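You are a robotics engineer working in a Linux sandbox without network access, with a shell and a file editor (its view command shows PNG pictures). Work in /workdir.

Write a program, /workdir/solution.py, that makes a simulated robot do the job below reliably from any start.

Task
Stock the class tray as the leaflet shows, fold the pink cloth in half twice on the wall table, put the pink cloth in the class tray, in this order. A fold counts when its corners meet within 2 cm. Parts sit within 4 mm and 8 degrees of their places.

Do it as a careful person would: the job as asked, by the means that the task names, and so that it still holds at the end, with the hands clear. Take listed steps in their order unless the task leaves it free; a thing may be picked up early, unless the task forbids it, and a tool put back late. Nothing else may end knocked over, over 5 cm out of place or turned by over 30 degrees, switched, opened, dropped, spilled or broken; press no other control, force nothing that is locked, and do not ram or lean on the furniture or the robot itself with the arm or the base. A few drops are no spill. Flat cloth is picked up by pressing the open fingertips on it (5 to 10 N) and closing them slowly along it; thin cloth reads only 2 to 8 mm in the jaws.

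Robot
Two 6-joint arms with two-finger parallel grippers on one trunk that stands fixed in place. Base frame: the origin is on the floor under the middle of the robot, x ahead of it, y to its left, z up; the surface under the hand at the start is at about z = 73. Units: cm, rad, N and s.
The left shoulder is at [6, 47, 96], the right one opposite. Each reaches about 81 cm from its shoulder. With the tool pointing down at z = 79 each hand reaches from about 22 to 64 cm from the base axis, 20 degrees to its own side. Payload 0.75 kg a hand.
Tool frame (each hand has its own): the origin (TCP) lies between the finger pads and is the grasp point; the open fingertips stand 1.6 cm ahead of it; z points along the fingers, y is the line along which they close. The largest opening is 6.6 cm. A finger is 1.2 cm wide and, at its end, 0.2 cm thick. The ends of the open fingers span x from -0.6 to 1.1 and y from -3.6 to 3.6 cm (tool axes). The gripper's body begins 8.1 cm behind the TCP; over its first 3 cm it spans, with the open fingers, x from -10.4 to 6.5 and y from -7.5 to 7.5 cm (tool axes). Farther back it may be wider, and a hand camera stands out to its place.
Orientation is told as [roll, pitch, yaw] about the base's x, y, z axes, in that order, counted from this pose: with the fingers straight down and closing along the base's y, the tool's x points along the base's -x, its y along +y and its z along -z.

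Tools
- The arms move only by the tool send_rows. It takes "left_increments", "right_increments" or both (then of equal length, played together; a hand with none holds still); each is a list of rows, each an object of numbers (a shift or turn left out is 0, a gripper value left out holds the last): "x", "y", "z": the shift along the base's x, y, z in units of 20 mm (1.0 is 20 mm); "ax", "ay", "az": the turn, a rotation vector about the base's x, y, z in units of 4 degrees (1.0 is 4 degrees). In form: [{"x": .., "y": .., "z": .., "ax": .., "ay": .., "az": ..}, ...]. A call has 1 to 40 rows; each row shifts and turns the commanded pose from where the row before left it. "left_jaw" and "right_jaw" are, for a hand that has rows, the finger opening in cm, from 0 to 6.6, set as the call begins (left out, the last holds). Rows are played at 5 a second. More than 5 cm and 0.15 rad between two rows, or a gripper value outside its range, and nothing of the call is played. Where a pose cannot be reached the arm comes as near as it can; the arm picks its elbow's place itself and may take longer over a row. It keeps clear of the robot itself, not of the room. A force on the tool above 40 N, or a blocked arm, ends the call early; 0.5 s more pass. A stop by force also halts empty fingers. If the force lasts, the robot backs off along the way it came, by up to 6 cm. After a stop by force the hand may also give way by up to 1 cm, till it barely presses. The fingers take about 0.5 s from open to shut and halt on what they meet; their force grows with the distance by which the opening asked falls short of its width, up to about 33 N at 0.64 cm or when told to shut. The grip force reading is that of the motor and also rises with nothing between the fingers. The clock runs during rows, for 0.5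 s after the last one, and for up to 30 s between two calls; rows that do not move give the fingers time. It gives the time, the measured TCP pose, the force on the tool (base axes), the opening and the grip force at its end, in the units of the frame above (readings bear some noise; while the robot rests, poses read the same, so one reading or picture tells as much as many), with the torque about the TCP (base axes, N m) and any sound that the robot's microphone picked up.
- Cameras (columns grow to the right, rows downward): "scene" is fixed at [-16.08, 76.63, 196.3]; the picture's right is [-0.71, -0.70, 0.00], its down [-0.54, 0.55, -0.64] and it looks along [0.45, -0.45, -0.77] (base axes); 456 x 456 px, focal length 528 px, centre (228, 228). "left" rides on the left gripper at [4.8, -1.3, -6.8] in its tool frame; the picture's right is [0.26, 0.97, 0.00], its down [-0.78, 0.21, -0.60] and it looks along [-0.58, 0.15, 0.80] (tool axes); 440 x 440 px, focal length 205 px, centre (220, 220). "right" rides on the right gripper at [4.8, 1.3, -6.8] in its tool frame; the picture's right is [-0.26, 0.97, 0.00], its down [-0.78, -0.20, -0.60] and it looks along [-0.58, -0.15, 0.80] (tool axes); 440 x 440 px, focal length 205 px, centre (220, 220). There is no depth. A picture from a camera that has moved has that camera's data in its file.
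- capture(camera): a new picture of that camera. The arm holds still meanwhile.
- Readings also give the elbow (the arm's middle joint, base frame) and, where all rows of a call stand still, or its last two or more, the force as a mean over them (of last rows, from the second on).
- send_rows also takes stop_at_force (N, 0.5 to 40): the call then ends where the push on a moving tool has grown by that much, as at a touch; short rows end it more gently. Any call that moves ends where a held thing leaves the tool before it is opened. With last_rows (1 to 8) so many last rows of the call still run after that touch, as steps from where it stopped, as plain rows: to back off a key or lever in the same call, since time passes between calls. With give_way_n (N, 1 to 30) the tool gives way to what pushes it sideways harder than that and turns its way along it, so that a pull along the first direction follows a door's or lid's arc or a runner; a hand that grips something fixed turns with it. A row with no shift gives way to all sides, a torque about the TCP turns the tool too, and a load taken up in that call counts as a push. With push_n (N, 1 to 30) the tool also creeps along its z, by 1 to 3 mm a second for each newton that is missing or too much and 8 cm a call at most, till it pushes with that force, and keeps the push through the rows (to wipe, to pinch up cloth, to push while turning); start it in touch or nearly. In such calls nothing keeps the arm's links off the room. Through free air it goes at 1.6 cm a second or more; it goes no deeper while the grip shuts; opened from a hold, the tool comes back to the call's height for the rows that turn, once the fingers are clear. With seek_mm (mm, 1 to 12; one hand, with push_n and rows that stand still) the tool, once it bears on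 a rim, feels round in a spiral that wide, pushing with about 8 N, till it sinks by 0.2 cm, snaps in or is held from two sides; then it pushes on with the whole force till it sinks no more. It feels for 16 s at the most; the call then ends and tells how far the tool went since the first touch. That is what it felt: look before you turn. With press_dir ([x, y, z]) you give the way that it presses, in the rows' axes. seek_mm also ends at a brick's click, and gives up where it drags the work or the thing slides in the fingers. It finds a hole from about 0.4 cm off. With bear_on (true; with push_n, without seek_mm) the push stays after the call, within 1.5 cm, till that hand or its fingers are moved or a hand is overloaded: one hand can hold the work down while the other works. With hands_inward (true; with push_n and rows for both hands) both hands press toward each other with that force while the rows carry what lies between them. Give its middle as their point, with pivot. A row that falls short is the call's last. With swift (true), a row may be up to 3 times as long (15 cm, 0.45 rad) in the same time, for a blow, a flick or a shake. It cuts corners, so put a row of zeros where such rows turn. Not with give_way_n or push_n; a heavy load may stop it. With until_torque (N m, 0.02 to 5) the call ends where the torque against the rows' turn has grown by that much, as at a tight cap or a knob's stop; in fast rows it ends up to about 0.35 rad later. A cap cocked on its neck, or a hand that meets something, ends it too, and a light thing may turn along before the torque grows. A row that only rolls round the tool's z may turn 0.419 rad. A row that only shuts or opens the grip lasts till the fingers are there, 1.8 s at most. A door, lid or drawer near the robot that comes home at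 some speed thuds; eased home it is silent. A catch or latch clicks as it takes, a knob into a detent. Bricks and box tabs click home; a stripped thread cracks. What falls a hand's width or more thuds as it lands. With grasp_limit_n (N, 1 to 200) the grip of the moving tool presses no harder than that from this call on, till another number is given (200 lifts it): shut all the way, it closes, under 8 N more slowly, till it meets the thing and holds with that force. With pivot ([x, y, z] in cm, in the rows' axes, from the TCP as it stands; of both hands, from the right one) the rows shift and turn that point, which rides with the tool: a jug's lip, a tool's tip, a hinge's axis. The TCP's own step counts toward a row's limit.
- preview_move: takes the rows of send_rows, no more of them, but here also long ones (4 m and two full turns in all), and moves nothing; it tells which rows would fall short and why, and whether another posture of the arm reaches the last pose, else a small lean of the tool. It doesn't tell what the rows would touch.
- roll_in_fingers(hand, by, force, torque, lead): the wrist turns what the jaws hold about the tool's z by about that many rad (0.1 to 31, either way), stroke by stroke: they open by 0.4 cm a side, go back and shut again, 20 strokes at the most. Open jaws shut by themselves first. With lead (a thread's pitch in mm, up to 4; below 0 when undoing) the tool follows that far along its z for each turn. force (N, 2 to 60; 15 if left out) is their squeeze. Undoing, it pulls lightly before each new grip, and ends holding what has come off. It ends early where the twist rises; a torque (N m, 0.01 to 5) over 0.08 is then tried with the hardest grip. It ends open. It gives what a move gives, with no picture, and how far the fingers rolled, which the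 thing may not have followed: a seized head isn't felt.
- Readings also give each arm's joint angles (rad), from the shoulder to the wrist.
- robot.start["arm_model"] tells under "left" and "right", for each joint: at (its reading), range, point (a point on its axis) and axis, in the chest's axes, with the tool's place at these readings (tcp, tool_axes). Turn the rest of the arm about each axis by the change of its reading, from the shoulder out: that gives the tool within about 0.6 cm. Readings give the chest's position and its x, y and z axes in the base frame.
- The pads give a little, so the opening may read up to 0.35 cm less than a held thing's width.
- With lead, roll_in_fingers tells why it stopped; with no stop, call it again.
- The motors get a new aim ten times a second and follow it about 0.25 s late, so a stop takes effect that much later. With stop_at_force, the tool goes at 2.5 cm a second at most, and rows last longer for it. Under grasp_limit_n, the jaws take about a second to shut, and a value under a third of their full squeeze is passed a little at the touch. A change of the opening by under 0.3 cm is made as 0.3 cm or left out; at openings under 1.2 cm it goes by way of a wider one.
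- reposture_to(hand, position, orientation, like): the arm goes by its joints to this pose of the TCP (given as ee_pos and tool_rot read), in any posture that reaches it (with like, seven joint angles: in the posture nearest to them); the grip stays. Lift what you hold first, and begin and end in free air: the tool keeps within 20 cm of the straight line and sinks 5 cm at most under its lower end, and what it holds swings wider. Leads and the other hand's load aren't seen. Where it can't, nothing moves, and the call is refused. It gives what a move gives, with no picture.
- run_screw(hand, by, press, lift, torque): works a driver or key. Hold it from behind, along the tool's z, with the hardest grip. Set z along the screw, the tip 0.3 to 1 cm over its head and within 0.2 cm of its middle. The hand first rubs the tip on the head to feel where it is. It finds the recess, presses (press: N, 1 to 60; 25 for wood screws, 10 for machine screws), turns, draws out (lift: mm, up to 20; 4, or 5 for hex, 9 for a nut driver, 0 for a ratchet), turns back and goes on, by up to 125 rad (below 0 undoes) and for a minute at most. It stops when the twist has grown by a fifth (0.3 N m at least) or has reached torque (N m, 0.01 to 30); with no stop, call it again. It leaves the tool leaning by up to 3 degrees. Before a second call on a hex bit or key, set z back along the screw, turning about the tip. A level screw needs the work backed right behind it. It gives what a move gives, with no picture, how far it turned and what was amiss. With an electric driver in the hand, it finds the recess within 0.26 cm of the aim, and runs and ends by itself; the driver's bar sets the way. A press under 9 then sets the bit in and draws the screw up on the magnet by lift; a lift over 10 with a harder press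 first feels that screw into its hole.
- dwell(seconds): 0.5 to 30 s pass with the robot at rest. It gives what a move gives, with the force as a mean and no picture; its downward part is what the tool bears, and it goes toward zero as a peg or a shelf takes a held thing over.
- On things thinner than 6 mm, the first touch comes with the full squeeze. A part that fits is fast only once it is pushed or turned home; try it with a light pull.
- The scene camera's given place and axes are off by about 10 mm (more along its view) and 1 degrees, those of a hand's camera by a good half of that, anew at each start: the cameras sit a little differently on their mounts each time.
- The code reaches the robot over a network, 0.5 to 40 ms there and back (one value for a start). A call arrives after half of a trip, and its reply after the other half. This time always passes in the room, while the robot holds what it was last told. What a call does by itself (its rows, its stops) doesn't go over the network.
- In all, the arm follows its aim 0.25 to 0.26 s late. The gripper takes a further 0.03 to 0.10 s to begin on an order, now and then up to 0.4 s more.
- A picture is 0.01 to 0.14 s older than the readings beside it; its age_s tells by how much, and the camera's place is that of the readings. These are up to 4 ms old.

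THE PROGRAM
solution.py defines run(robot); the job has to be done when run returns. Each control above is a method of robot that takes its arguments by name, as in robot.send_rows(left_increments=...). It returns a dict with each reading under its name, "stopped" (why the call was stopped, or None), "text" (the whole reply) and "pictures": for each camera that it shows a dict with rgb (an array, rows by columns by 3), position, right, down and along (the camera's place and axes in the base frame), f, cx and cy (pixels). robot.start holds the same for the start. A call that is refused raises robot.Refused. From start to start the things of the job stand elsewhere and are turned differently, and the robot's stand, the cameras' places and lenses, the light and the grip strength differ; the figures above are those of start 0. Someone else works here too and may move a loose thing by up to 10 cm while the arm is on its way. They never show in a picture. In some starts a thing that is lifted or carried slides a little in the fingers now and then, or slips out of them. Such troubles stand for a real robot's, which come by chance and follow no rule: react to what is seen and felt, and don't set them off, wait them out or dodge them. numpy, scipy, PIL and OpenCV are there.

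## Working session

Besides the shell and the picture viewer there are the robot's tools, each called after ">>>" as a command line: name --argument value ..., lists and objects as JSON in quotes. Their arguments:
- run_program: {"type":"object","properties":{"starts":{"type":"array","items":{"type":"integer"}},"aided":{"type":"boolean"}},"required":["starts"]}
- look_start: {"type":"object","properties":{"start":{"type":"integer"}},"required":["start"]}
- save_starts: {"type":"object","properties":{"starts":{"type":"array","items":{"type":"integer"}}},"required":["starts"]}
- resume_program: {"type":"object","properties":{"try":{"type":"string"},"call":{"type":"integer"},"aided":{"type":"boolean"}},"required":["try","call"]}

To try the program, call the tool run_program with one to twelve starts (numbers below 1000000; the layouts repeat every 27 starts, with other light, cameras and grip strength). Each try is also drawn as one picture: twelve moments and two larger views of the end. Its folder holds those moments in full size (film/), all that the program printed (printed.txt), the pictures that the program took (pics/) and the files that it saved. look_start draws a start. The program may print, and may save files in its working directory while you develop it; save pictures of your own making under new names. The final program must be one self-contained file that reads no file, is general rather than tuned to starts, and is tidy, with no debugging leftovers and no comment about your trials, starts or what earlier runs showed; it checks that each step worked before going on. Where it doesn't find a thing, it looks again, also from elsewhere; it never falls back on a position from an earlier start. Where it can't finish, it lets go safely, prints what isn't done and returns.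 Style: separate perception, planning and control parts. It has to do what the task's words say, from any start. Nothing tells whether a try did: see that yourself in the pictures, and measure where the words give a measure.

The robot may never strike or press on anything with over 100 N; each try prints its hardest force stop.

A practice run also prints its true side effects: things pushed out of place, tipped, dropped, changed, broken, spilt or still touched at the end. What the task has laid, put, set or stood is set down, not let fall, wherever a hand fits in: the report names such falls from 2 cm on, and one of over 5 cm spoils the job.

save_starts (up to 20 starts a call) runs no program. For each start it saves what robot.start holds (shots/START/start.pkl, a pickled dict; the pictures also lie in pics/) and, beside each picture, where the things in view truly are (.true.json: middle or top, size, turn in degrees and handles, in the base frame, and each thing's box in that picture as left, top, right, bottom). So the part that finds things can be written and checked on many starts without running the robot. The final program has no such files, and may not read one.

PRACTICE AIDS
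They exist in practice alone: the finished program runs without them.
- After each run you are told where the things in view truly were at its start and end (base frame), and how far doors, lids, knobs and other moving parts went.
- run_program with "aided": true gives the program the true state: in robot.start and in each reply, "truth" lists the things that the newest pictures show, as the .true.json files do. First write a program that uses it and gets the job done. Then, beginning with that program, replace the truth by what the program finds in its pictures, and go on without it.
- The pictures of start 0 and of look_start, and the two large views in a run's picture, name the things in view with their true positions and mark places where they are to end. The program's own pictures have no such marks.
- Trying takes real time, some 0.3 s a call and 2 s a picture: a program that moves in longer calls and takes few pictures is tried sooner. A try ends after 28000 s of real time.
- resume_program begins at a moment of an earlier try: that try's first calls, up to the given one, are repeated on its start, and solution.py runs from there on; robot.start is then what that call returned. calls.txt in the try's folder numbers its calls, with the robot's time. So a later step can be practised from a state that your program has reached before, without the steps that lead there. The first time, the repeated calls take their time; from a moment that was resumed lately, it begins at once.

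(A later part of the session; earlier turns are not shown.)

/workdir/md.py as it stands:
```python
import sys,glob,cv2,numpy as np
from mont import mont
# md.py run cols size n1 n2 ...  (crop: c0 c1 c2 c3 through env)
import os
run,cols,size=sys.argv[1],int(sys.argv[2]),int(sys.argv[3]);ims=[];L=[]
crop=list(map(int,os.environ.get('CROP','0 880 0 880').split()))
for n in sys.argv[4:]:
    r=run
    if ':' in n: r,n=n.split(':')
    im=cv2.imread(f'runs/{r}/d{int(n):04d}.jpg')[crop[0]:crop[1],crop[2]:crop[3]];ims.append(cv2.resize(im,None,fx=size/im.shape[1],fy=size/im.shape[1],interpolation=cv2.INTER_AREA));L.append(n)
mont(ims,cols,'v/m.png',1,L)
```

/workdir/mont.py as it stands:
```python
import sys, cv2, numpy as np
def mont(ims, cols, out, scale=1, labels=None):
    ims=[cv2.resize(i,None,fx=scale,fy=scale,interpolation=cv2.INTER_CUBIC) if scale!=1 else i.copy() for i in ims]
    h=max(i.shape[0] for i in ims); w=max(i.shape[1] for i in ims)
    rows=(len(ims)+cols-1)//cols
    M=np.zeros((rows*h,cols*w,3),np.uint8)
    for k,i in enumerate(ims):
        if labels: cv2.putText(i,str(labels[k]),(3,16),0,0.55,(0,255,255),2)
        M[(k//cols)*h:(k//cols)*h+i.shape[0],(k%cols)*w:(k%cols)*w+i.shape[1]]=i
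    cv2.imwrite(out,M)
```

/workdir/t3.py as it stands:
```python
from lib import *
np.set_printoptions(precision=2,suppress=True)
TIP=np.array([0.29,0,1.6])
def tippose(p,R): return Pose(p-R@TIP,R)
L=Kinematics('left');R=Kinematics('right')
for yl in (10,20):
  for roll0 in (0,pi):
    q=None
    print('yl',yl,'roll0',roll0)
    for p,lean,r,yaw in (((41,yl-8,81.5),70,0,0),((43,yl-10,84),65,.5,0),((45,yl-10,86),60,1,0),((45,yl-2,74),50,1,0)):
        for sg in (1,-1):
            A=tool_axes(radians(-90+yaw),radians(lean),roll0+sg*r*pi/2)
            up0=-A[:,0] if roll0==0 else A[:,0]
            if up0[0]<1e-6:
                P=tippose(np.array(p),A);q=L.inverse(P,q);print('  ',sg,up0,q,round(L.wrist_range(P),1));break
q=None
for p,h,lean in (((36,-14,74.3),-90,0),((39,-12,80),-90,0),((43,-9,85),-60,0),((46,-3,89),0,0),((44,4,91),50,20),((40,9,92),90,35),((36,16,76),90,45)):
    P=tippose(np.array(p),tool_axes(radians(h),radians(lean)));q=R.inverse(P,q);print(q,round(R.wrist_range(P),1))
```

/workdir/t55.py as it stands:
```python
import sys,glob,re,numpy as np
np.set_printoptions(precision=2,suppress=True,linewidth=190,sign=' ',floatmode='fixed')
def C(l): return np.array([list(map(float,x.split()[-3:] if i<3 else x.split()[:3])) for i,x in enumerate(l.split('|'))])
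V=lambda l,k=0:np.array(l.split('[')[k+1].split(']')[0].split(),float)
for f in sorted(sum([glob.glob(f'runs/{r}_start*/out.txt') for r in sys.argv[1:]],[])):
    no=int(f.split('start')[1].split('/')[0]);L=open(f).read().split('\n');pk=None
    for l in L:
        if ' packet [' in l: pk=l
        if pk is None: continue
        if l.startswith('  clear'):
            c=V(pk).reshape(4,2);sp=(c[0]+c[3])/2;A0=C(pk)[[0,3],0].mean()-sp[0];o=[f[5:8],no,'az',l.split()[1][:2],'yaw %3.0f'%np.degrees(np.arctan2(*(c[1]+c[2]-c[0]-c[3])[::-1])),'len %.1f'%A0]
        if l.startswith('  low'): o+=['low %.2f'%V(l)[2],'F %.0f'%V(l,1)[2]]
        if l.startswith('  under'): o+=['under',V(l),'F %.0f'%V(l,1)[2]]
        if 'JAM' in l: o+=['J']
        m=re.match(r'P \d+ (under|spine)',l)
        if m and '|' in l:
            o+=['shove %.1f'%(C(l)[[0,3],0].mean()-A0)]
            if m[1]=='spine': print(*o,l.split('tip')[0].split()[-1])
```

```bash
cd /workdir && for d in runs/079* runs/080* runs/081* runs/082*; do echo "== $d"; grep -E "variant|^P|len|JAM|pose" $d/out.txt | cut -c1-170 | tail -14; done 2>/dev/null | head -90; python t55.py 087 2>&1 | tail -20
```

```text
== runs/079_start295
variant s62,3
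P 184 low 16.0 5.5 -0.0 | 16.4 6.3 -0.0 | 17.0 5.1 0.3 | 15.9 5.3 -0.1 spread 1.4 6.60 tip [-0.07 -0.04  2.96]
P 186 under 16.0 5.5 -0.0 | 16.4 6.3 -0.0 | 17.0 5.1 0.3 | 15.9 5.3 -0.1 spread 1.4 6.57 tip [2.11 1.89 2.81] miss [-0.38  0.13 -0.09]
P 188 under 16.0 5.5 -0.0 | 16.4 6.3 -0.0 | 17.0 5.0 0.3 | 16.0 5.3 -0.1 spread 1.5 6.57 tip [3.5  2.87 2.82] miss [-0.22  0.26 -0.09]
P 195 spine 16.3 5.5 -0.0 | 17.1 6.1 -0.0 | 17.6 4.9 0.2 | 16.2 5.3 -0.1 spread 1.5 0.27 tip [3.25 2.38 2.13]
P 197 hang 2.6 1.8 -13.5 | 2.9 2.0 -15.2 | 3.2 2.1 -14.7 | 2.4 0.8 -13.4 spread 2.2 0.27 tip [0. 0. 0.]
len [13.84 15.58 15.17 13.61]
P 199 side 2.7 1.8 -13.4 | 2.9 2.1 -15.1 | 3.3 2.2 -14.6 | 2.5 0.8 -13.3 spread 2.3 6.60 tip [ -8.44  18.63 -10.82]
== runs/080_start295
variant b3
pose [ 0.07  0.35 -0.93] [ 1.02  1.16  0.73  0.16  0.92 -0.52]
P 185 low 15.9 4.9 -0.0 | 16.3 5.7 -0.0 | 16.9 4.5 0.3 | 15.8 4.7 -0.1 spread 1.4 4.50 tip [ 0.82 -0.01  0.08] miss [ 0.08  0.06 -0.02]
P 187 close 15.7 4.9 -0.0 | 16.2 5.6 -0.0 | 16.8 4.4 0.3 | 15.6 4.7 -0.1 spread 1.4 3.48 tip [ 1.13 -0.05  0.09] miss [-0.1   0.07 -0.01]
P 189 close 15.8 4.9 -0.0 | 16.3 5.7 -0.0 | 16.9 4.5 0.3 | 15.7 4.8 -0.1 spread 1.4 2.31 tip [ 1.81 -0.11  0.22] miss [0.08 0.05 0.12]
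P 191 close 16.3 4.9 -0.0 | 16.9 5.7 -0.0 | 17.5 4.5 0.3 | 16.3 4.8 -0.1 spread 1.4 1.32 tip [ 2.36 -0.16  0.32] miss [0.13 0.06 0.22]
P 193 close 17.2 4.8 -0.0 | 17.7 5.5 -0.0 | 18.2 4.3 0.2 | 17.1 4.6 -0.1 spread 1.3 0.24 tip [ 2.95 -0.11  0.29] miss [-0.04  0.19  0.19]
P 195 spine 17.2 4.8 -0.0 | 17.8 5.5 -0.0 | 18.3 4.3 0.2 | 17.2 4.6 -0.1 spread 1.3 0.24 tip [ 3.03 -0.1   0.32]
P 197 hang -0.8 6.3 -15.5 | -0.2 5.8 -15.5 | 4.7 6.5 -13.9 | -1.8 4.8 -15.4 spread 6.9 0.24 tip [0. 0. 0.]
len [16.78 16.59 16.08 16.27]
P 199 side -1.2 6.2 -15.5 | -0.5 5.8 -15.5 | 4.1 6.6 -14.0 | -2.2 4.6 -15.4 spread 6.8 6.60 tip [ -8.62  29.31 -10.34]
== runs/081_start295
variant t52,4
P 184 low 16.0 5.5 -0.0 | 16.4 6.3 -0.0 | 17.0 5.1 0.3 | 15.9 5.3 -0.1 spread 1.4 6.60 tip [0.4  0.14 2.73]
P 186 under 16.0 5.5 -0.0 | 16.4 6.3 -0.0 | 17.0 5.1 0.3 | 15.9 5.3 -0.1 spread 1.4 6.60 tip [3.62 1.23 2.47] miss [-0.23  0.04 -0.13]
P 188 under 16.5 5.4 -0.0 | 16.9 6.1 -0.0 | 17.5 4.9 0.3 | 16.4 5.2 -0.1 spread 1.4 6.60 tip [5.63 1.86 2.62] miss [-0.04  0.26 -0.08]
P 195 spine 16.9 5.3 -0.0 | 17.6 6.0 -0.0 | 18.2 4.7 0.2 | 16.8 5.2 -0.1 spread 1.5 0.24 tip [4.58 1.47 1.56]
P 197 hang 0.7 3.8 -12.4 | 0.8 4.0 -14.1 | 1.8 4.5 -13.6 | 0.7 2.3 -12.5 spread 2.7 0.24 tip [0. 0. 0.]
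len [13.02 14.71 14.47 12.76]
P 199 side 0.7 3.9 -12.5 | 0.8 4.1 -14.2 | 1.8 4.6 -13.6 | 0.6 2.0 -12.6 spread 3.0 6.60 tip [-10.53  20.92 -10.44]
== runs/082_start295
087 109 az 17 yaw  -1 len 16.9 low 0.15 F 7 under [-0.77  0.36  0.13] F 8 shove 0.0 shove 0.3 0.27
087 111 az 12 yaw   0 len 16.9 low 0.15 F 7 under [-0.83  0.49  0.16] F 12 shove -0.0 shove 0.4 0.25
087 112 az 14 yaw   3 len 15.2 low 0.32 F 6 under [-0.99  0.59  0.32] F 7 shove 0.5 shove 2.3 0.12
087 112 az 17 yaw   6 len 14.7 low 0.32 F 10 under [-0.68  0.62  0.31] F 10 shove 0.7 shove 2.1 0.20
087 117 az 12 yaw  -0 len 16.5 low 0.08 F 8 under [-0.61  0.37  0.06] F 9 shove 0.1 shove 0.4 0.26
087 120 az 12 yaw  -0 len 17.0 low 0.39 F 10 under [-0.97  0.54  0.38] F 12 shove -0.0 shove 0.2 0.34
087 122 az 12 yaw  -0 len 16.1 low 0.05 F 7 under [-0.36  0.19  0.05] F 10 shove 0.2 shove 0.3 0.24
087 123 az 14 yaw   1 len 15.7 low 0.18 F 6 under [-0.68  0.49  0.20] F 10 shove 0.1 shove 0.3 0.25
087 125 az 12 yaw   2 len 16.1 low 0.06 F 6 under [-0.40  0.38  0.05] F 7 shove 0.3 shove 0.7 0.24
087 127 az 12 yaw  -1 len 16.0 low 0.38 F 5 under [-1.00  0.57  0.22] F 11 shove 0.6 shove 2.5 0.00
087 127 az 14 yaw  -0 len 15.7 low 0.24 F 9 under [-0.65  0.61  0.21] F 9 shove 1.2 shove 2.6 0.00
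087 127 az 17 yaw   2 len 15.5 low 0.22 F 8 under [-0.50  0.28  0.20] F 10 shove 1.2 shove 2.4 0.00
087 127 az 22 yaw   3 len 15.2 low 0.19 F 7 under [-0.26  0.33  0.18] F 8 shove -0.0 shove 0.4 0.32
087 130 az 12 yaw  -1 len 15.8 low 0.05 F 9 under [-0.46  0.28  0.07] F 7 shove 0.9 shove 2.2 0.20
087 134 az 12 yaw   2 len 16.2 low 0.04 F 8 under [-0.18 -0.01  0.04] F 6 shove -0.0 shove 0.1 0.24
```

```bash
cd /workdir && for s in 127 112 130 120 111 134; do echo -n "087_start$s:$(grep -E ' packet \[' runs/087_start$s/out.txt | head -2 | awk '{print $1}' | sed -n 1p) 087_start$s:$(grep -E ' packet \[' runs/087_start$s/out.txt | head -2 | awk '{print $1}' | sed -n 2p) "; done > /tmp/l; cat /tmp/l; CROP="200 800 140 740" python md.py x 4 400 $(cat /tmp/l); cat exp/t3.py
```

```text
087_start127:702 087_start127:704 087_start112:641 087_start112:643 087_start130:682 087_start130:684 087_start120:648 087_start120:650 087_start111:626 087_start111:628 087_start134:648 087_start134:650 _play=play
def play(rows,jaw=None,**o):
    r=_play(rows,jaw,**o)
    if G.get('watch'): say('   ',G['r'].n,''.join(a.side[0] for a in rows),'push' if 'push_n' in o else '    ',*[x for a,p in zip(G['arms'],G['watch']) for x in (a.pose(TIP)-p(TIP),f'{a.force[2]:.0f}',a.aim_known)])
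    return r
def go(robot):
    st=Station(robot);L,R=G['arms']=st.arms
    for arm in st.arms: arm.jump(look_pose(arm,*PARKING))
    lv,rv=st.calibrate();c=find_cloth(lv+rv)
    xf=32.25 if int(os.getcwd().split('start')[-1])%27 in(0,1,2,4,5,9,10,14,15,16,17,18,20,23,24,26) else 27.25
    st.room=G['room']=Room(np.array([xf,-45,73]),np.array([xf+47.5,55,73]),None,None);st.note_cloth(lv+rv)
    F=Folder(st);F.draw_near();P=F.aim_pinches();keep(st,F,P);c0=own()
    say('lean',[round(degrees(acos(-p.R[2,2]))) for p in P],[a.kinematics.inverse(p)[1:3] for a,p in zip(st.arms,P)],'aimed off',[p(TIP)[0]-c0[i,0].mean() for p,i in zip(P,([0,3],[1,2]))])
    G['watch']=P
    F.touch_down(P,PINCH_OPENING,10);level_fingertips(st.arms,10)
    R.look();say('P pressed',(own()-c0)[[0,3,1,2],0])
    press({arm:[{}]*10 for arm in st.arms},10,jaw=0.0,grasp_limit_n=7.5)
    play({arm:[{}]*3 for arm in st.arms},0.0,grasp_limit_n=200)
    R.look();dbg(None,'',None);say('P pinch',(own()-c0)[[0,3,1,2],0],L.width,R.width);G['watch']=None
    F.lift_off(3);glide(st.arms,[p.shifted(5*UP) for p in P],1.0)
    R.look();dbg(None,'',None);c=own();say('P tent',[(c[i,0].mean()-a.pose(TIP)[0])*2 for a,i in zip(st.arms,([0,3],[1,2]))],fm(c))
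```

View /workdir/v/m.png

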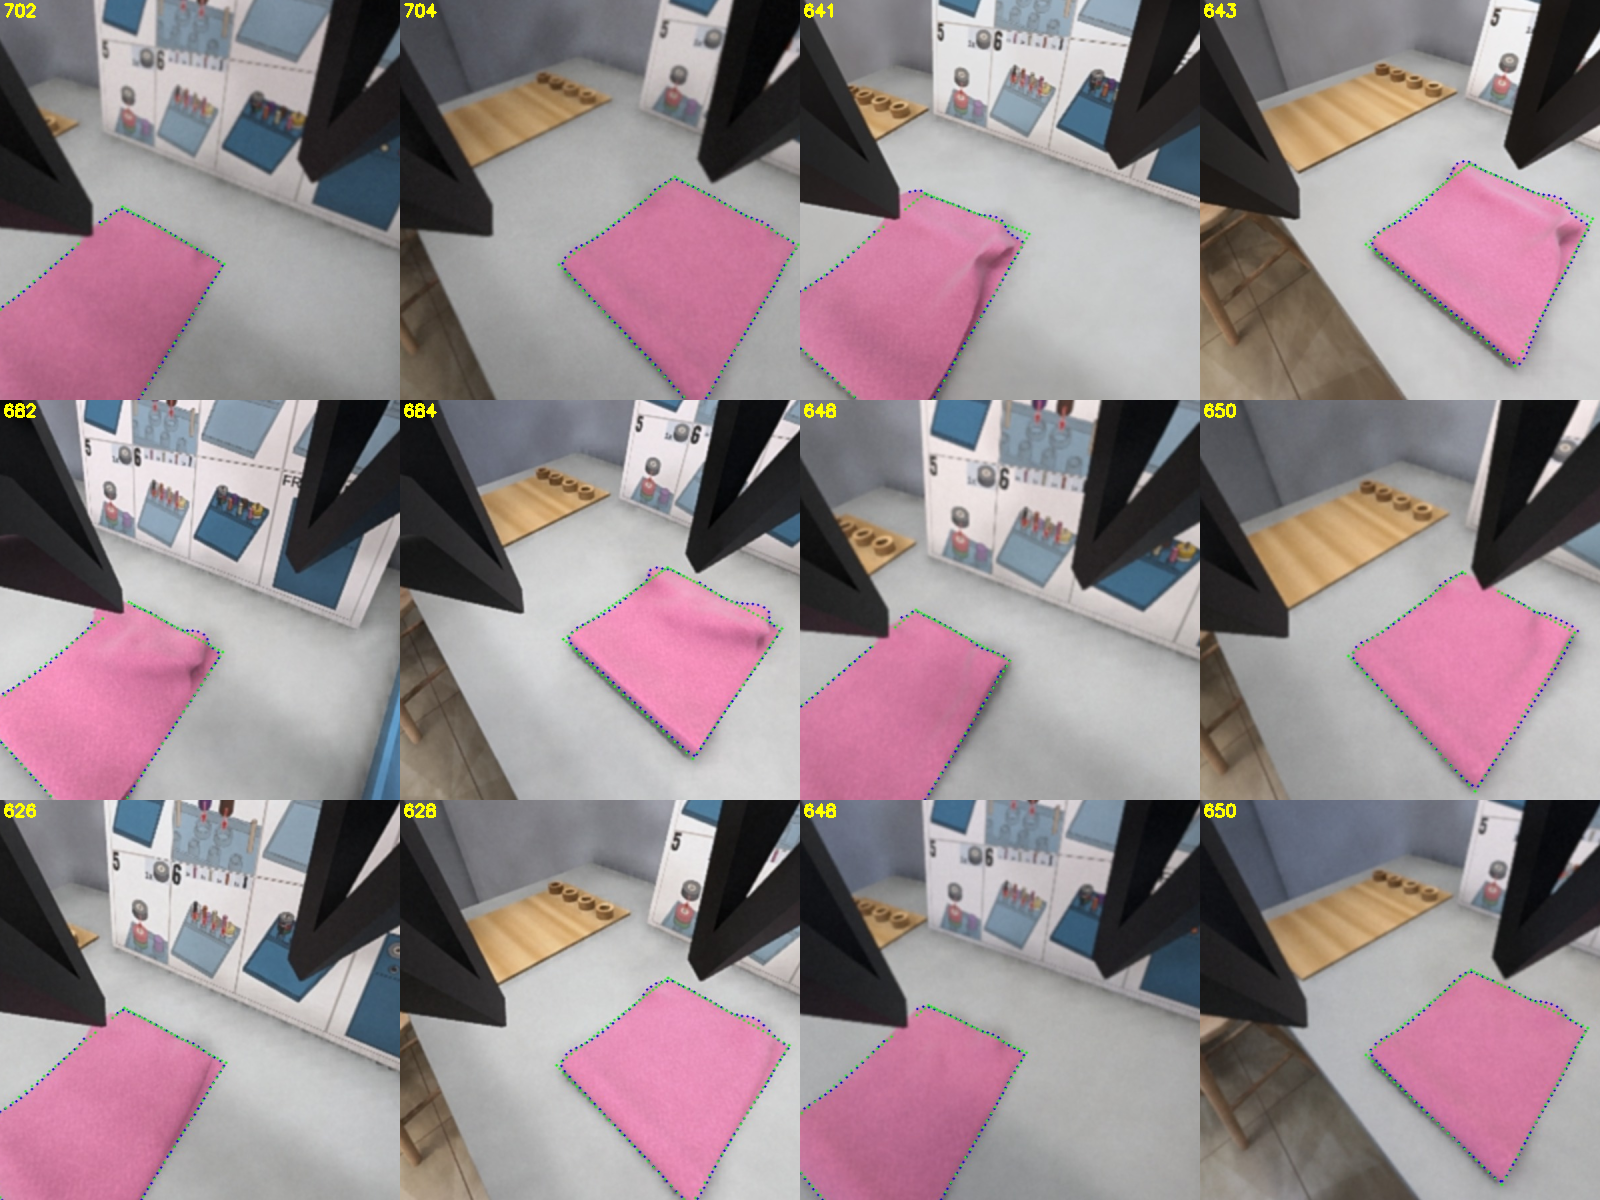

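```bash
cd /workdir && for s in 127 112 130 120 111 134 109 117 122 123 125; do echo "== $s"; grep -E " (free end|corner) \[" runs/087_start$s/out.txt | sed -E 's/ spread.*//' | cut -c1-175; done
```

```text
== 127
  682 free end [53.05 14.52] T 52.9 14.3 73.1 | 44.0 12.9 84.3 | 43.9 12.3 84.2 | 52.4 14.5 73.1
  685 corner [53.19 14.64  0.63  0.2  53.46  1.04  0.75  0.2 ] T 52.9 14.3 73.1 | 49.1 12.9 77.5 | 49.6 12.5 77.3 | 52.4 14.5 73.1
  688 corner [53.21 14.61  0.13 -0.01 53.45  1.01  0.03 -0.01] T 52.9 14.4 73.1 | 49.6 13.1 77.5 | 50.1 12.7 77.3 | 52.4 14.5 73.1
== 112
  618 free end [52.72 15.84] T 53.1 15.9 73.1 | 44.6 13.4 84.5 | 44.9 12.2 84.8 | 52.2 16.0 73.1
  621 corner [52.78 15.84  0.64  0.04 52.83  2.39  0.47  0.04] T 53.1 16.0 73.1 | 49.7 14.8 77.3 | 50.6 14.4 77.3 | 52.2 16.0 73.1
  624 corner [52.8  15.98  0.1   0.23 53.14  2.51  0.3   0.23] T 53.1 16.1 73.1 | 50.3 14.8 77.4 | 51.1 14.4 77.4 | 52.2 16.1 73.1
  627 corner [52.74 16.18 -0.01  0.24 53.36  2.66  0.01  0.24] T 53.1 16.3 73.1 | 50.3 15.0 77.4 | 51.1 14.5 77.3 | 52.2 16.2 73.1
== 130
  662 free end [52.86 14.45] T 53.1 14.2 73.1 | 44.6 12.8 84.4 | 45.0 11.6 84.8 | 52.3 14.6 73.1
  665 corner [52.7  14.95  0.45  0.59 52.58  1.26  0.22  0.59] T 53.1 14.2 73.1 | 49.5 13.2 77.4 | 50.9 12.7 77.4 | 52.2 14.6 73.1
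  668 corner [52.73 15.02  0.17  0.17 52.65  1.33  0.04  0.17] T 53.1 14.3 73.1 | 49.8 13.7 77.3 | 51.3 13.2 77.3 | 52.3 14.7 73.1
== 120
  628 free end [52.61 14.59] T 53.0 14.8 73.1 | 44.3 14.0 83.8 | 44.0 13.6 83.5 | 52.7 14.3 73.1
  631 corner [52.58 14.31  0.5  -0.1  52.57  1.85  0.35 -0.1 ] T 53.1 14.8 73.1 | 48.8 13.6 77.2 | 48.8 13.0 77.1 | 52.7 14.3 73.1
  634 corner [52.55 14.26  0.09  0.   52.54  1.84  0.05  0.  ] T 53.1 14.8 73.1 | 49.2 13.4 77.2 | 49.2 12.8 77.1 | 52.7 14.3 73.1
== 111
  606 free end [52.92 14.87] T 53.3 14.6 73.1 | 44.4 13.4 84.1 | 44.1 13.0 83.7 | 52.8 14.7 73.1
  609 corner [52.87 14.9   0.6   0.26 53.01  1.02  0.69  0.26] T 53.3 14.6 73.1 | 49.2 13.4 77.6 | 49.1 12.8 77.3 | 52.8 14.7 73.1
  612 corner [52.9  14.9   0.13  0.09 53.01  1.01  0.03  0.09] T 53.3 14.6 73.1 | 49.6 13.6 77.6 | 49.5 13.0 77.2 | 52.8 14.7 73.1
== 134
  625 free end [53.03 14.93] T 52.8 15.3 73.1 | 44.7 12.7 84.5 | 45.1 11.8 84.7 | 52.1 15.5 73.1
  628 corner [52.74 15.92  0.44  1.19 53.17  2.41  0.77  1.19] T 52.8 15.3 73.1 | 50.0 13.4 77.5 | 50.5 12.9 77.6 | 52.1 15.5 73.1
  631 corner [52.77 15.95  0.21  0.14 53.19  2.41 -0.04  0.14] T 52.8 15.3 73.1 | 50.3 14.4 77.5 | 50.8 14.0 77.6 | 52.1 15.5 73.1
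  634 corner [52.75 15.95  0.01  0.15 53.19  2.42 -0.12  0.15] T 52.8 15.3 73.1 | 50.5 14.4 77.7 | 51.0 13.9 77.8 | 52.1 15.5 73.1
== 109
  608 free end [53.73 15.65] T 54.0 15.8 73.1 | 44.7 12.4 84.3 | 45.1 10.9 84.2 | 53.4 16.1 73.1
  611 corner [53.89 16.28  0.62  0.58 53.27  2.61  0.05  0.58] T 54.0 15.8 73.1 | 50.4 14.4 77.5 | 51.8 13.5 77.2 | 53.4 16.1 73.1
  614 corner [53.85 16.31  0.09  0.04 53.28  2.6  -0.05  0.04] T 54.0 15.8 73.1 | 50.9 15.0 77.4 | 52.3 14.1 77.0 | 53.4 16.1 73.1
== 117
  632 free end [53.12 15.38] T 53.4 15.5 73.1 | 44.9 13.6 84.1 | 45.2 12.5 84.5 | 52.4 15.9 73.1
  635 corner [53.04 15.47  0.49  0.08 53.01  1.71  0.35  0.08] T 53.4 15.5 73.1 | 49.9 14.8 77.4 | 50.9 14.4 77.4 | 52.4 15.9 73.1
  638 corner [53.07 15.44  0.19  0.08 53.02  1.69  0.01  0.08] T 53.4 15.5 73.1 | 50.2 14.8 77.5 | 51.3 14.4 77.5 | 52.4 15.9 73.1
== 122
  650 free end [54.07 14.4 ] T 54.2 14.6 73.1 | 44.1 14.0 83.6 | 44.3 13.4 83.9 | 53.3 14.9 73.1
  653 corner [54.1  14.58  0.67  0.38 53.85  0.97  0.23  0.38] T 54.2 14.6 73.1 | 49.5 13.4 77.4 | 50.2 13.2 77.3 | 53.3 14.9 73.1
  656 corner [54.25 14.64  0.09  0.05 53.82  0.96  0.05  0.05] T 54.3 14.6 73.1 | 50.2 13.8 77.3 | 50.9 13.6 77.2 | 53.4 14.9 73.1
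== 123
  637 free end [52.96 16.34] T 52.4 16.5 73.1 | 44.5 13.8 84.4 | 44.8 12.9 84.4 | 51.8 17.1 73.1
  640 corner [52.97 16.5   0.59  0.11 52.66  2.78  0.17  0.11] T 52.4 16.5 73.1 | 49.7 15.8 77.2 | 50.3 15.3 77.3 | 51.8 17.1 73.1
  643 corner [52.98 16.46  0.09  0.01 52.65  2.8   0.04  0.01] T 52.5 16.5 73.1 | 50.3 15.8 77.2 | 50.8 15.3 77.4 | 51.8 17.1 73.1
== 125
  612 free end [53.15 15.32] T 53.2 14.7 73.1 | 44.5 12.9 84.2 | 44.8 12.0 84.6 | 52.2 15.2 73.1
  615 corner [53.14 15.51  0.57  0.28 53.19  1.78  0.5   0.28] T 53.2 14.7 73.1 | 49.9 13.9 77.1 | 50.9 13.4 77.2 | 52.2 15.2 73.1
  618 corner [53.13 15.53  0.01  0.08 53.21  1.78 -0.    0.08] T 53.2 14.7 73.1 | 50.4 14.1 77.1 | 51.5 13.6 77.2 | 52.2 15.2 73.1
```

```bash
cd /workdir && wc -l src/*.py && cat src/i_fold.py
```

```text
   212 src/a_head.py
   167 src/b_view.py
   172 src/c_cloth.py
   316 src/d_parts.py
   201 src/e_room.py
   297 src/h_plan.py
   162 src/i_fold.py
   249 src/m_arm.py
   169 src/p_job.py
   268 src/q_stock.py
   268 src/r_fold.py
    35 src/w_run.py
  2516 total
# ======================================================================================
# Planning: the cloth
# ======================================================================================

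AHEAD, LEFT = np.eye(3)[:2]
PINCH_INSET, PINCH_OPENING = 1.4, 3.2  # how far inside its edge the cloth is pinched, and how much goes into the jaws
OVERHANG, CREASE_Y, CREASE_YAW, PACKET_END = 1.45, 3.2, radians(3), 53.0
EDGE_BITE = 1.6  # how far inside the strip's near end the left hand grips it
FLAP = np.array([3.1, 3.8, -2.2])  # where the open corner comes to lie, from the left fingertips that let it go
CREASE_TILT, EDGE_TILT, SCOOP_TILT = 40, 50, 52
SCOOP_DEPTH, SPINE_BITE = 2.2, 3.1  # how far a finger slides under the packet on the table, and once it has risen


def tip_pose(kinematics, point, axes, toward=None, tip=TIP):
    """The fingertips at a point, leaning as far as the arm needs: toward the given way, else away from the shoulder."""
    toward = heading(bearing(point - kinematics.shoulder)) if toward is None else toward
    for lean in np.radians(np.arange(70)):
        leaning = rot(np.cross(toward, UP) * lean) @ axes
        pose = Pose(point - leaning @ tip, leaning)
        if kinematics.wrist_range(pose) < 59.0 and kinematics.inverse(pose)[1] < 1.17:
            break
    return pose


def keyed(keys, count):
    """So many steps along straight lines through the keys, the first key left out."""
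    shares = np.linspace(0, len(keys) - 1, count + 1)[1:]
    return np.array([np.interp(shares, np.arange(len(keys)), column) for column in np.transpose(keys)]).T


def eased(count):
    return (1 - np.cos(np.linspace(0, pi, count))) / 2


def plan_slide(kinematics, room, near_edge):
    """For each hand, where to press on the cloth and how to slide it, so that its near edge comes to this x."""
    slides = []
    for arm, near, far in zip(kinematics, room.cloth[[3, 0]], room.cloth[[2, 1]]):
        shift, inward = (near_edge - near[0]) * AHEAD, 3.0 * arm.sign * LEFT
        leading, trailing = (far, near) if near_edge > room.cloth[[3, 0], 0].mean() else (near, far)
        for back in np.arange(3.5, 12):
            point = leading + back * unit(trailing - leading) + inward
            farthest = point + np.maximum(shift, 0)
            ends = [tip_pose(arm, farthest, rot_y(-lean) @ tool_axes(bearing(farthest - arm.shoulder))) for lean in np.radians([0, 10, 20])]
            end = max(ends, key=lambda end: min(clearance(end, 0.0, room.fixtures()), 1.5))
            if clearance(end, 0.0, room.fixtures()) >= 1.5 and end.R[2, 2] < -0.85:
                break
        slides.append((end.shifted(point - farthest), shift - 0.2 * inward))
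    return slides


def plan_pinches(kinematics, corners):
    """Both hands on the line that halves the cloth, closing across it, their cameras to the right."""
    ends = (corners[2] + corners[3]) / 2, (corners[0] + corners[1]) / 2
    along = unit(ends[1] - ends[0])
    return [tip_pose(arm, end + PINCH_INSET * inward, tool_axes(bearing(-along)), inward)
            for arm, end, inward in zip(kinematics, ends, (along, -along))]


def holding_pose(kinematics, point, tilt, roll=0.0, opening=0.0):
    """The fingers slanting toward the other hand, the lower fingertip at the point; a roll turns what they hold over, away from the robot."""
    side = kinematics.sign
    axes = tool_axes(side * radians(83), radians(tilt), -side * radians(90 + roll))
    return tip_pose(kinematics, point, axes, tip=TIP - [0, side * opening / 2, 0])


def plan_first_fold(kinematics, pinches, hang, table_front):
    """Three pairs of paths: lift the cloth until it hangs double, turn it by a quarter, and lay it down to the right.

    The strip then runs away from the robot, and its near end sticks out over the table's edge.
    """
    tips = [pinch(TIP) for pinch in pinches]
    middle, span, sweep = np.mean(tips, 0), norm(tips[0] - tips[1]) / 2 + 0.35, 7.5 + (hang - 2.8) / 0.9
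    end = np.array([table_front - OVERHANG - 0.35 + PINCH_INSET + span, CREASE_Y, CLOTH_Z])
    lifted, top = middle + (hang + 3) * UP - 2 * LEFT, end + sweep * LEFT + (hang + 2) * UP

    def poses(centre, turned, laid):
        half = span * heading((1 - turned) * bearing(tips[0] - tips[1]) + turned * CREASE_YAW)
        axes = [pinch.toward(Pose(pinch.p, last), turned).R for pinch, last in zip(pinches, (tool_axes(0, radians(33)), tool_axes(0)))]
        return (tip_pose(kinematics[0], centre + half, axes[0]),
                tip_pose(kinematics[1], centre - half, rot(AHEAD * radians(CREASE_TILT) * laid) @ axes[1]))

    stages = ([poses(middle + s * (lifted - middle), 0, 0) for s in np.linspace(0.4, 1, 8)],
              [poses(lifted + s * (top - lifted), s, 0) for s in np.r_[eased(28), np.ones(5)]],
              [poses(end + (1 - s) * sweep * LEFT + np.interp(s * sweep, [0, 1.5, 7.5, sweep], [hang + 0.6, hang - 0.7, hang - 1.5, 1.3]) * UP, 1, s)
               for s in np.linspace(0, 1, 25)])
    return [list(zip(*stage)) for stage in stages]


def plan_edge_scoop(kinematics, edge, inward, roll):
    """Two paths for the left hand: down beside cloth that sticks out over the table's edge, then under it and up.

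    A roll takes the hand's camera farther from the robot's body.
    """
    down = [(-1.9, 6, 6, 43, 1), (-2.0, 4, 1, 43, 1), (-1.9, 2.5, -2.5, 43, 1)]
    under = [(-1.7, -0.3, -2.9, 43, 1), (-1.6, -1.8, -2.9, 43, 1), (-1.4, -2.0, -0.6, 46, 1), (-1.0, -2.4, 0.4, EDGE_TILT, 0.5),
             (inward, -2.7, 0.4, EDGE_TILT, 0)]
    return [[holding_pose(kinematics, edge + place, tilt, share * roll, 6.0) for *place, tilt, share in keys] for keys in (down, under)]


class SecondFold:
    """Paths for two hands that hold the strip's near corners and turn them over like a page.

    A key is the place of the left fingertips, their tilt, and the hands' roll.
    """

    def __init__(self, kinematics, tips):
        self.kinematics, self.start = kinematics, tips[0]
        self.apart = (tips[1][1] - tips[0][1] + 0.3) * LEFT

    def paths(self, keys, count):
        left, right = self.kinematics
        return list(zip(*((holding_pose(left, np.array(point), tilt, roll), holding_pose(right, point + self.apart, CREASE_TILT, min(roll, 145)))
                          for *point, tilt, roll in keyed(keys, count))))

    def key(self, x, height, *angles):
        return (x, self.start[1], TABLE_Z + height, *angles)

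    def lift(self, far_end):
        """Lifting the held end draws the far one to the packet's place; then the hands pass over the line of the fold."""
        x, half, height = self.start[0], (far_end - self.start[0] - FLAP[0]) / 2, far_end - PACKET_END + 5.8
        fold, top = PACKET_END - half - FLAP[0], self.key(x, height, 45, 55)
        up = self.paths([(*self.start, EDGE_TILT, 0), self.key(x + 0.3, 0.5 * height, 46, 30), top], 16)
        over = self.paths([top, self.key(fold, half + 0.6, 42, 90), self.key(fold + 0.38 * half, 0.88 * half, 42, 105),
                           self.key(fold + 0.62 * half, 0.6 * half, 42, 120)], 24)
        return up, over

    def close(self, here, corner):
        goal = corner - FLAP
        between = 0.25 * here + 0.75 * goal + 0.8 * UP
        return self.paths([(*here, 42, 120), (*between, 46, 160), (*goal, EDGE_TILT, 180)], 16)


def scooping_pose(kinematics, point, azimuth, tilt, opening=0.0):
    """The right hand with its fingers slanting toward the azimuth, the lower fingertip at the point; the wrist stays near its middle."""
    side = 1 if azimuth < pi / 4 else -1
    return tip_pose(kinematics, point, tool_axes(azimuth, radians(tilt), side * pi / 2), tip=TIP + [0, side * opening / 2, 0])


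def plan_scoop(kinematics, corners):
    """The point of the packet's spine to take and the azimuth to come from, as near the middle and as square as the arm's reach allows."""
    for step in range(8):
        spine = (corners[0] + corners[3]) / 2 + 0.3 * step * unit(corners[0] - corners[3])
        azimuth = radians(12 + 2.5 * step)
        pose = scooping_pose(kinematics, spine + SCOOP_DEPTH * heading(azimuth), azimuth, SCOOP_TILT, 6.6)
        if pose.R[2, 2] < 0.001 - cos(radians(SCOOP_TILT)) and kinematics.inverse(pose)[1] < 1.15:
            break
    return spine, azimuth


def plan_stowing(kinematics, tray, grip, azimuth, hang):
    """Two paths for the right hand: lift the packet by its spine and turn it, then trail it over the tray's left rim and lay it down."""
    across = wrap(2 * bearing(tray.pose.R[:, 0])) / 2 + pi / 2
    middle = tray.pose([tray.COMPARTMENT, 0, tray.FLOOR])
    lift = [scooping_pose(kinematics, grip + ahead * heading(azimuth) + z * UP, azimuth, tilt)
            for ahead, z, tilt in ((1, 4, 45), (3, 10, 35), (5, hang + 4, 20))]
    lay = [scooping_pose(kinematics, middle + v * heading(across) + z * UP, across - 0.6 * azimuth, tilt)
           for v, z, tilt in ((19, hang + 3.5, 15), (14, hang - 0.5, 25), (8, 0.62 * hang, 35), (1, 0.4 * hang, 43),
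                              (-3.4, 3.2, 46), (-5.8, 1.7, 46), (-6.1, 1.0, 46))]
    return lift + lay[:1], lay[1:]
```

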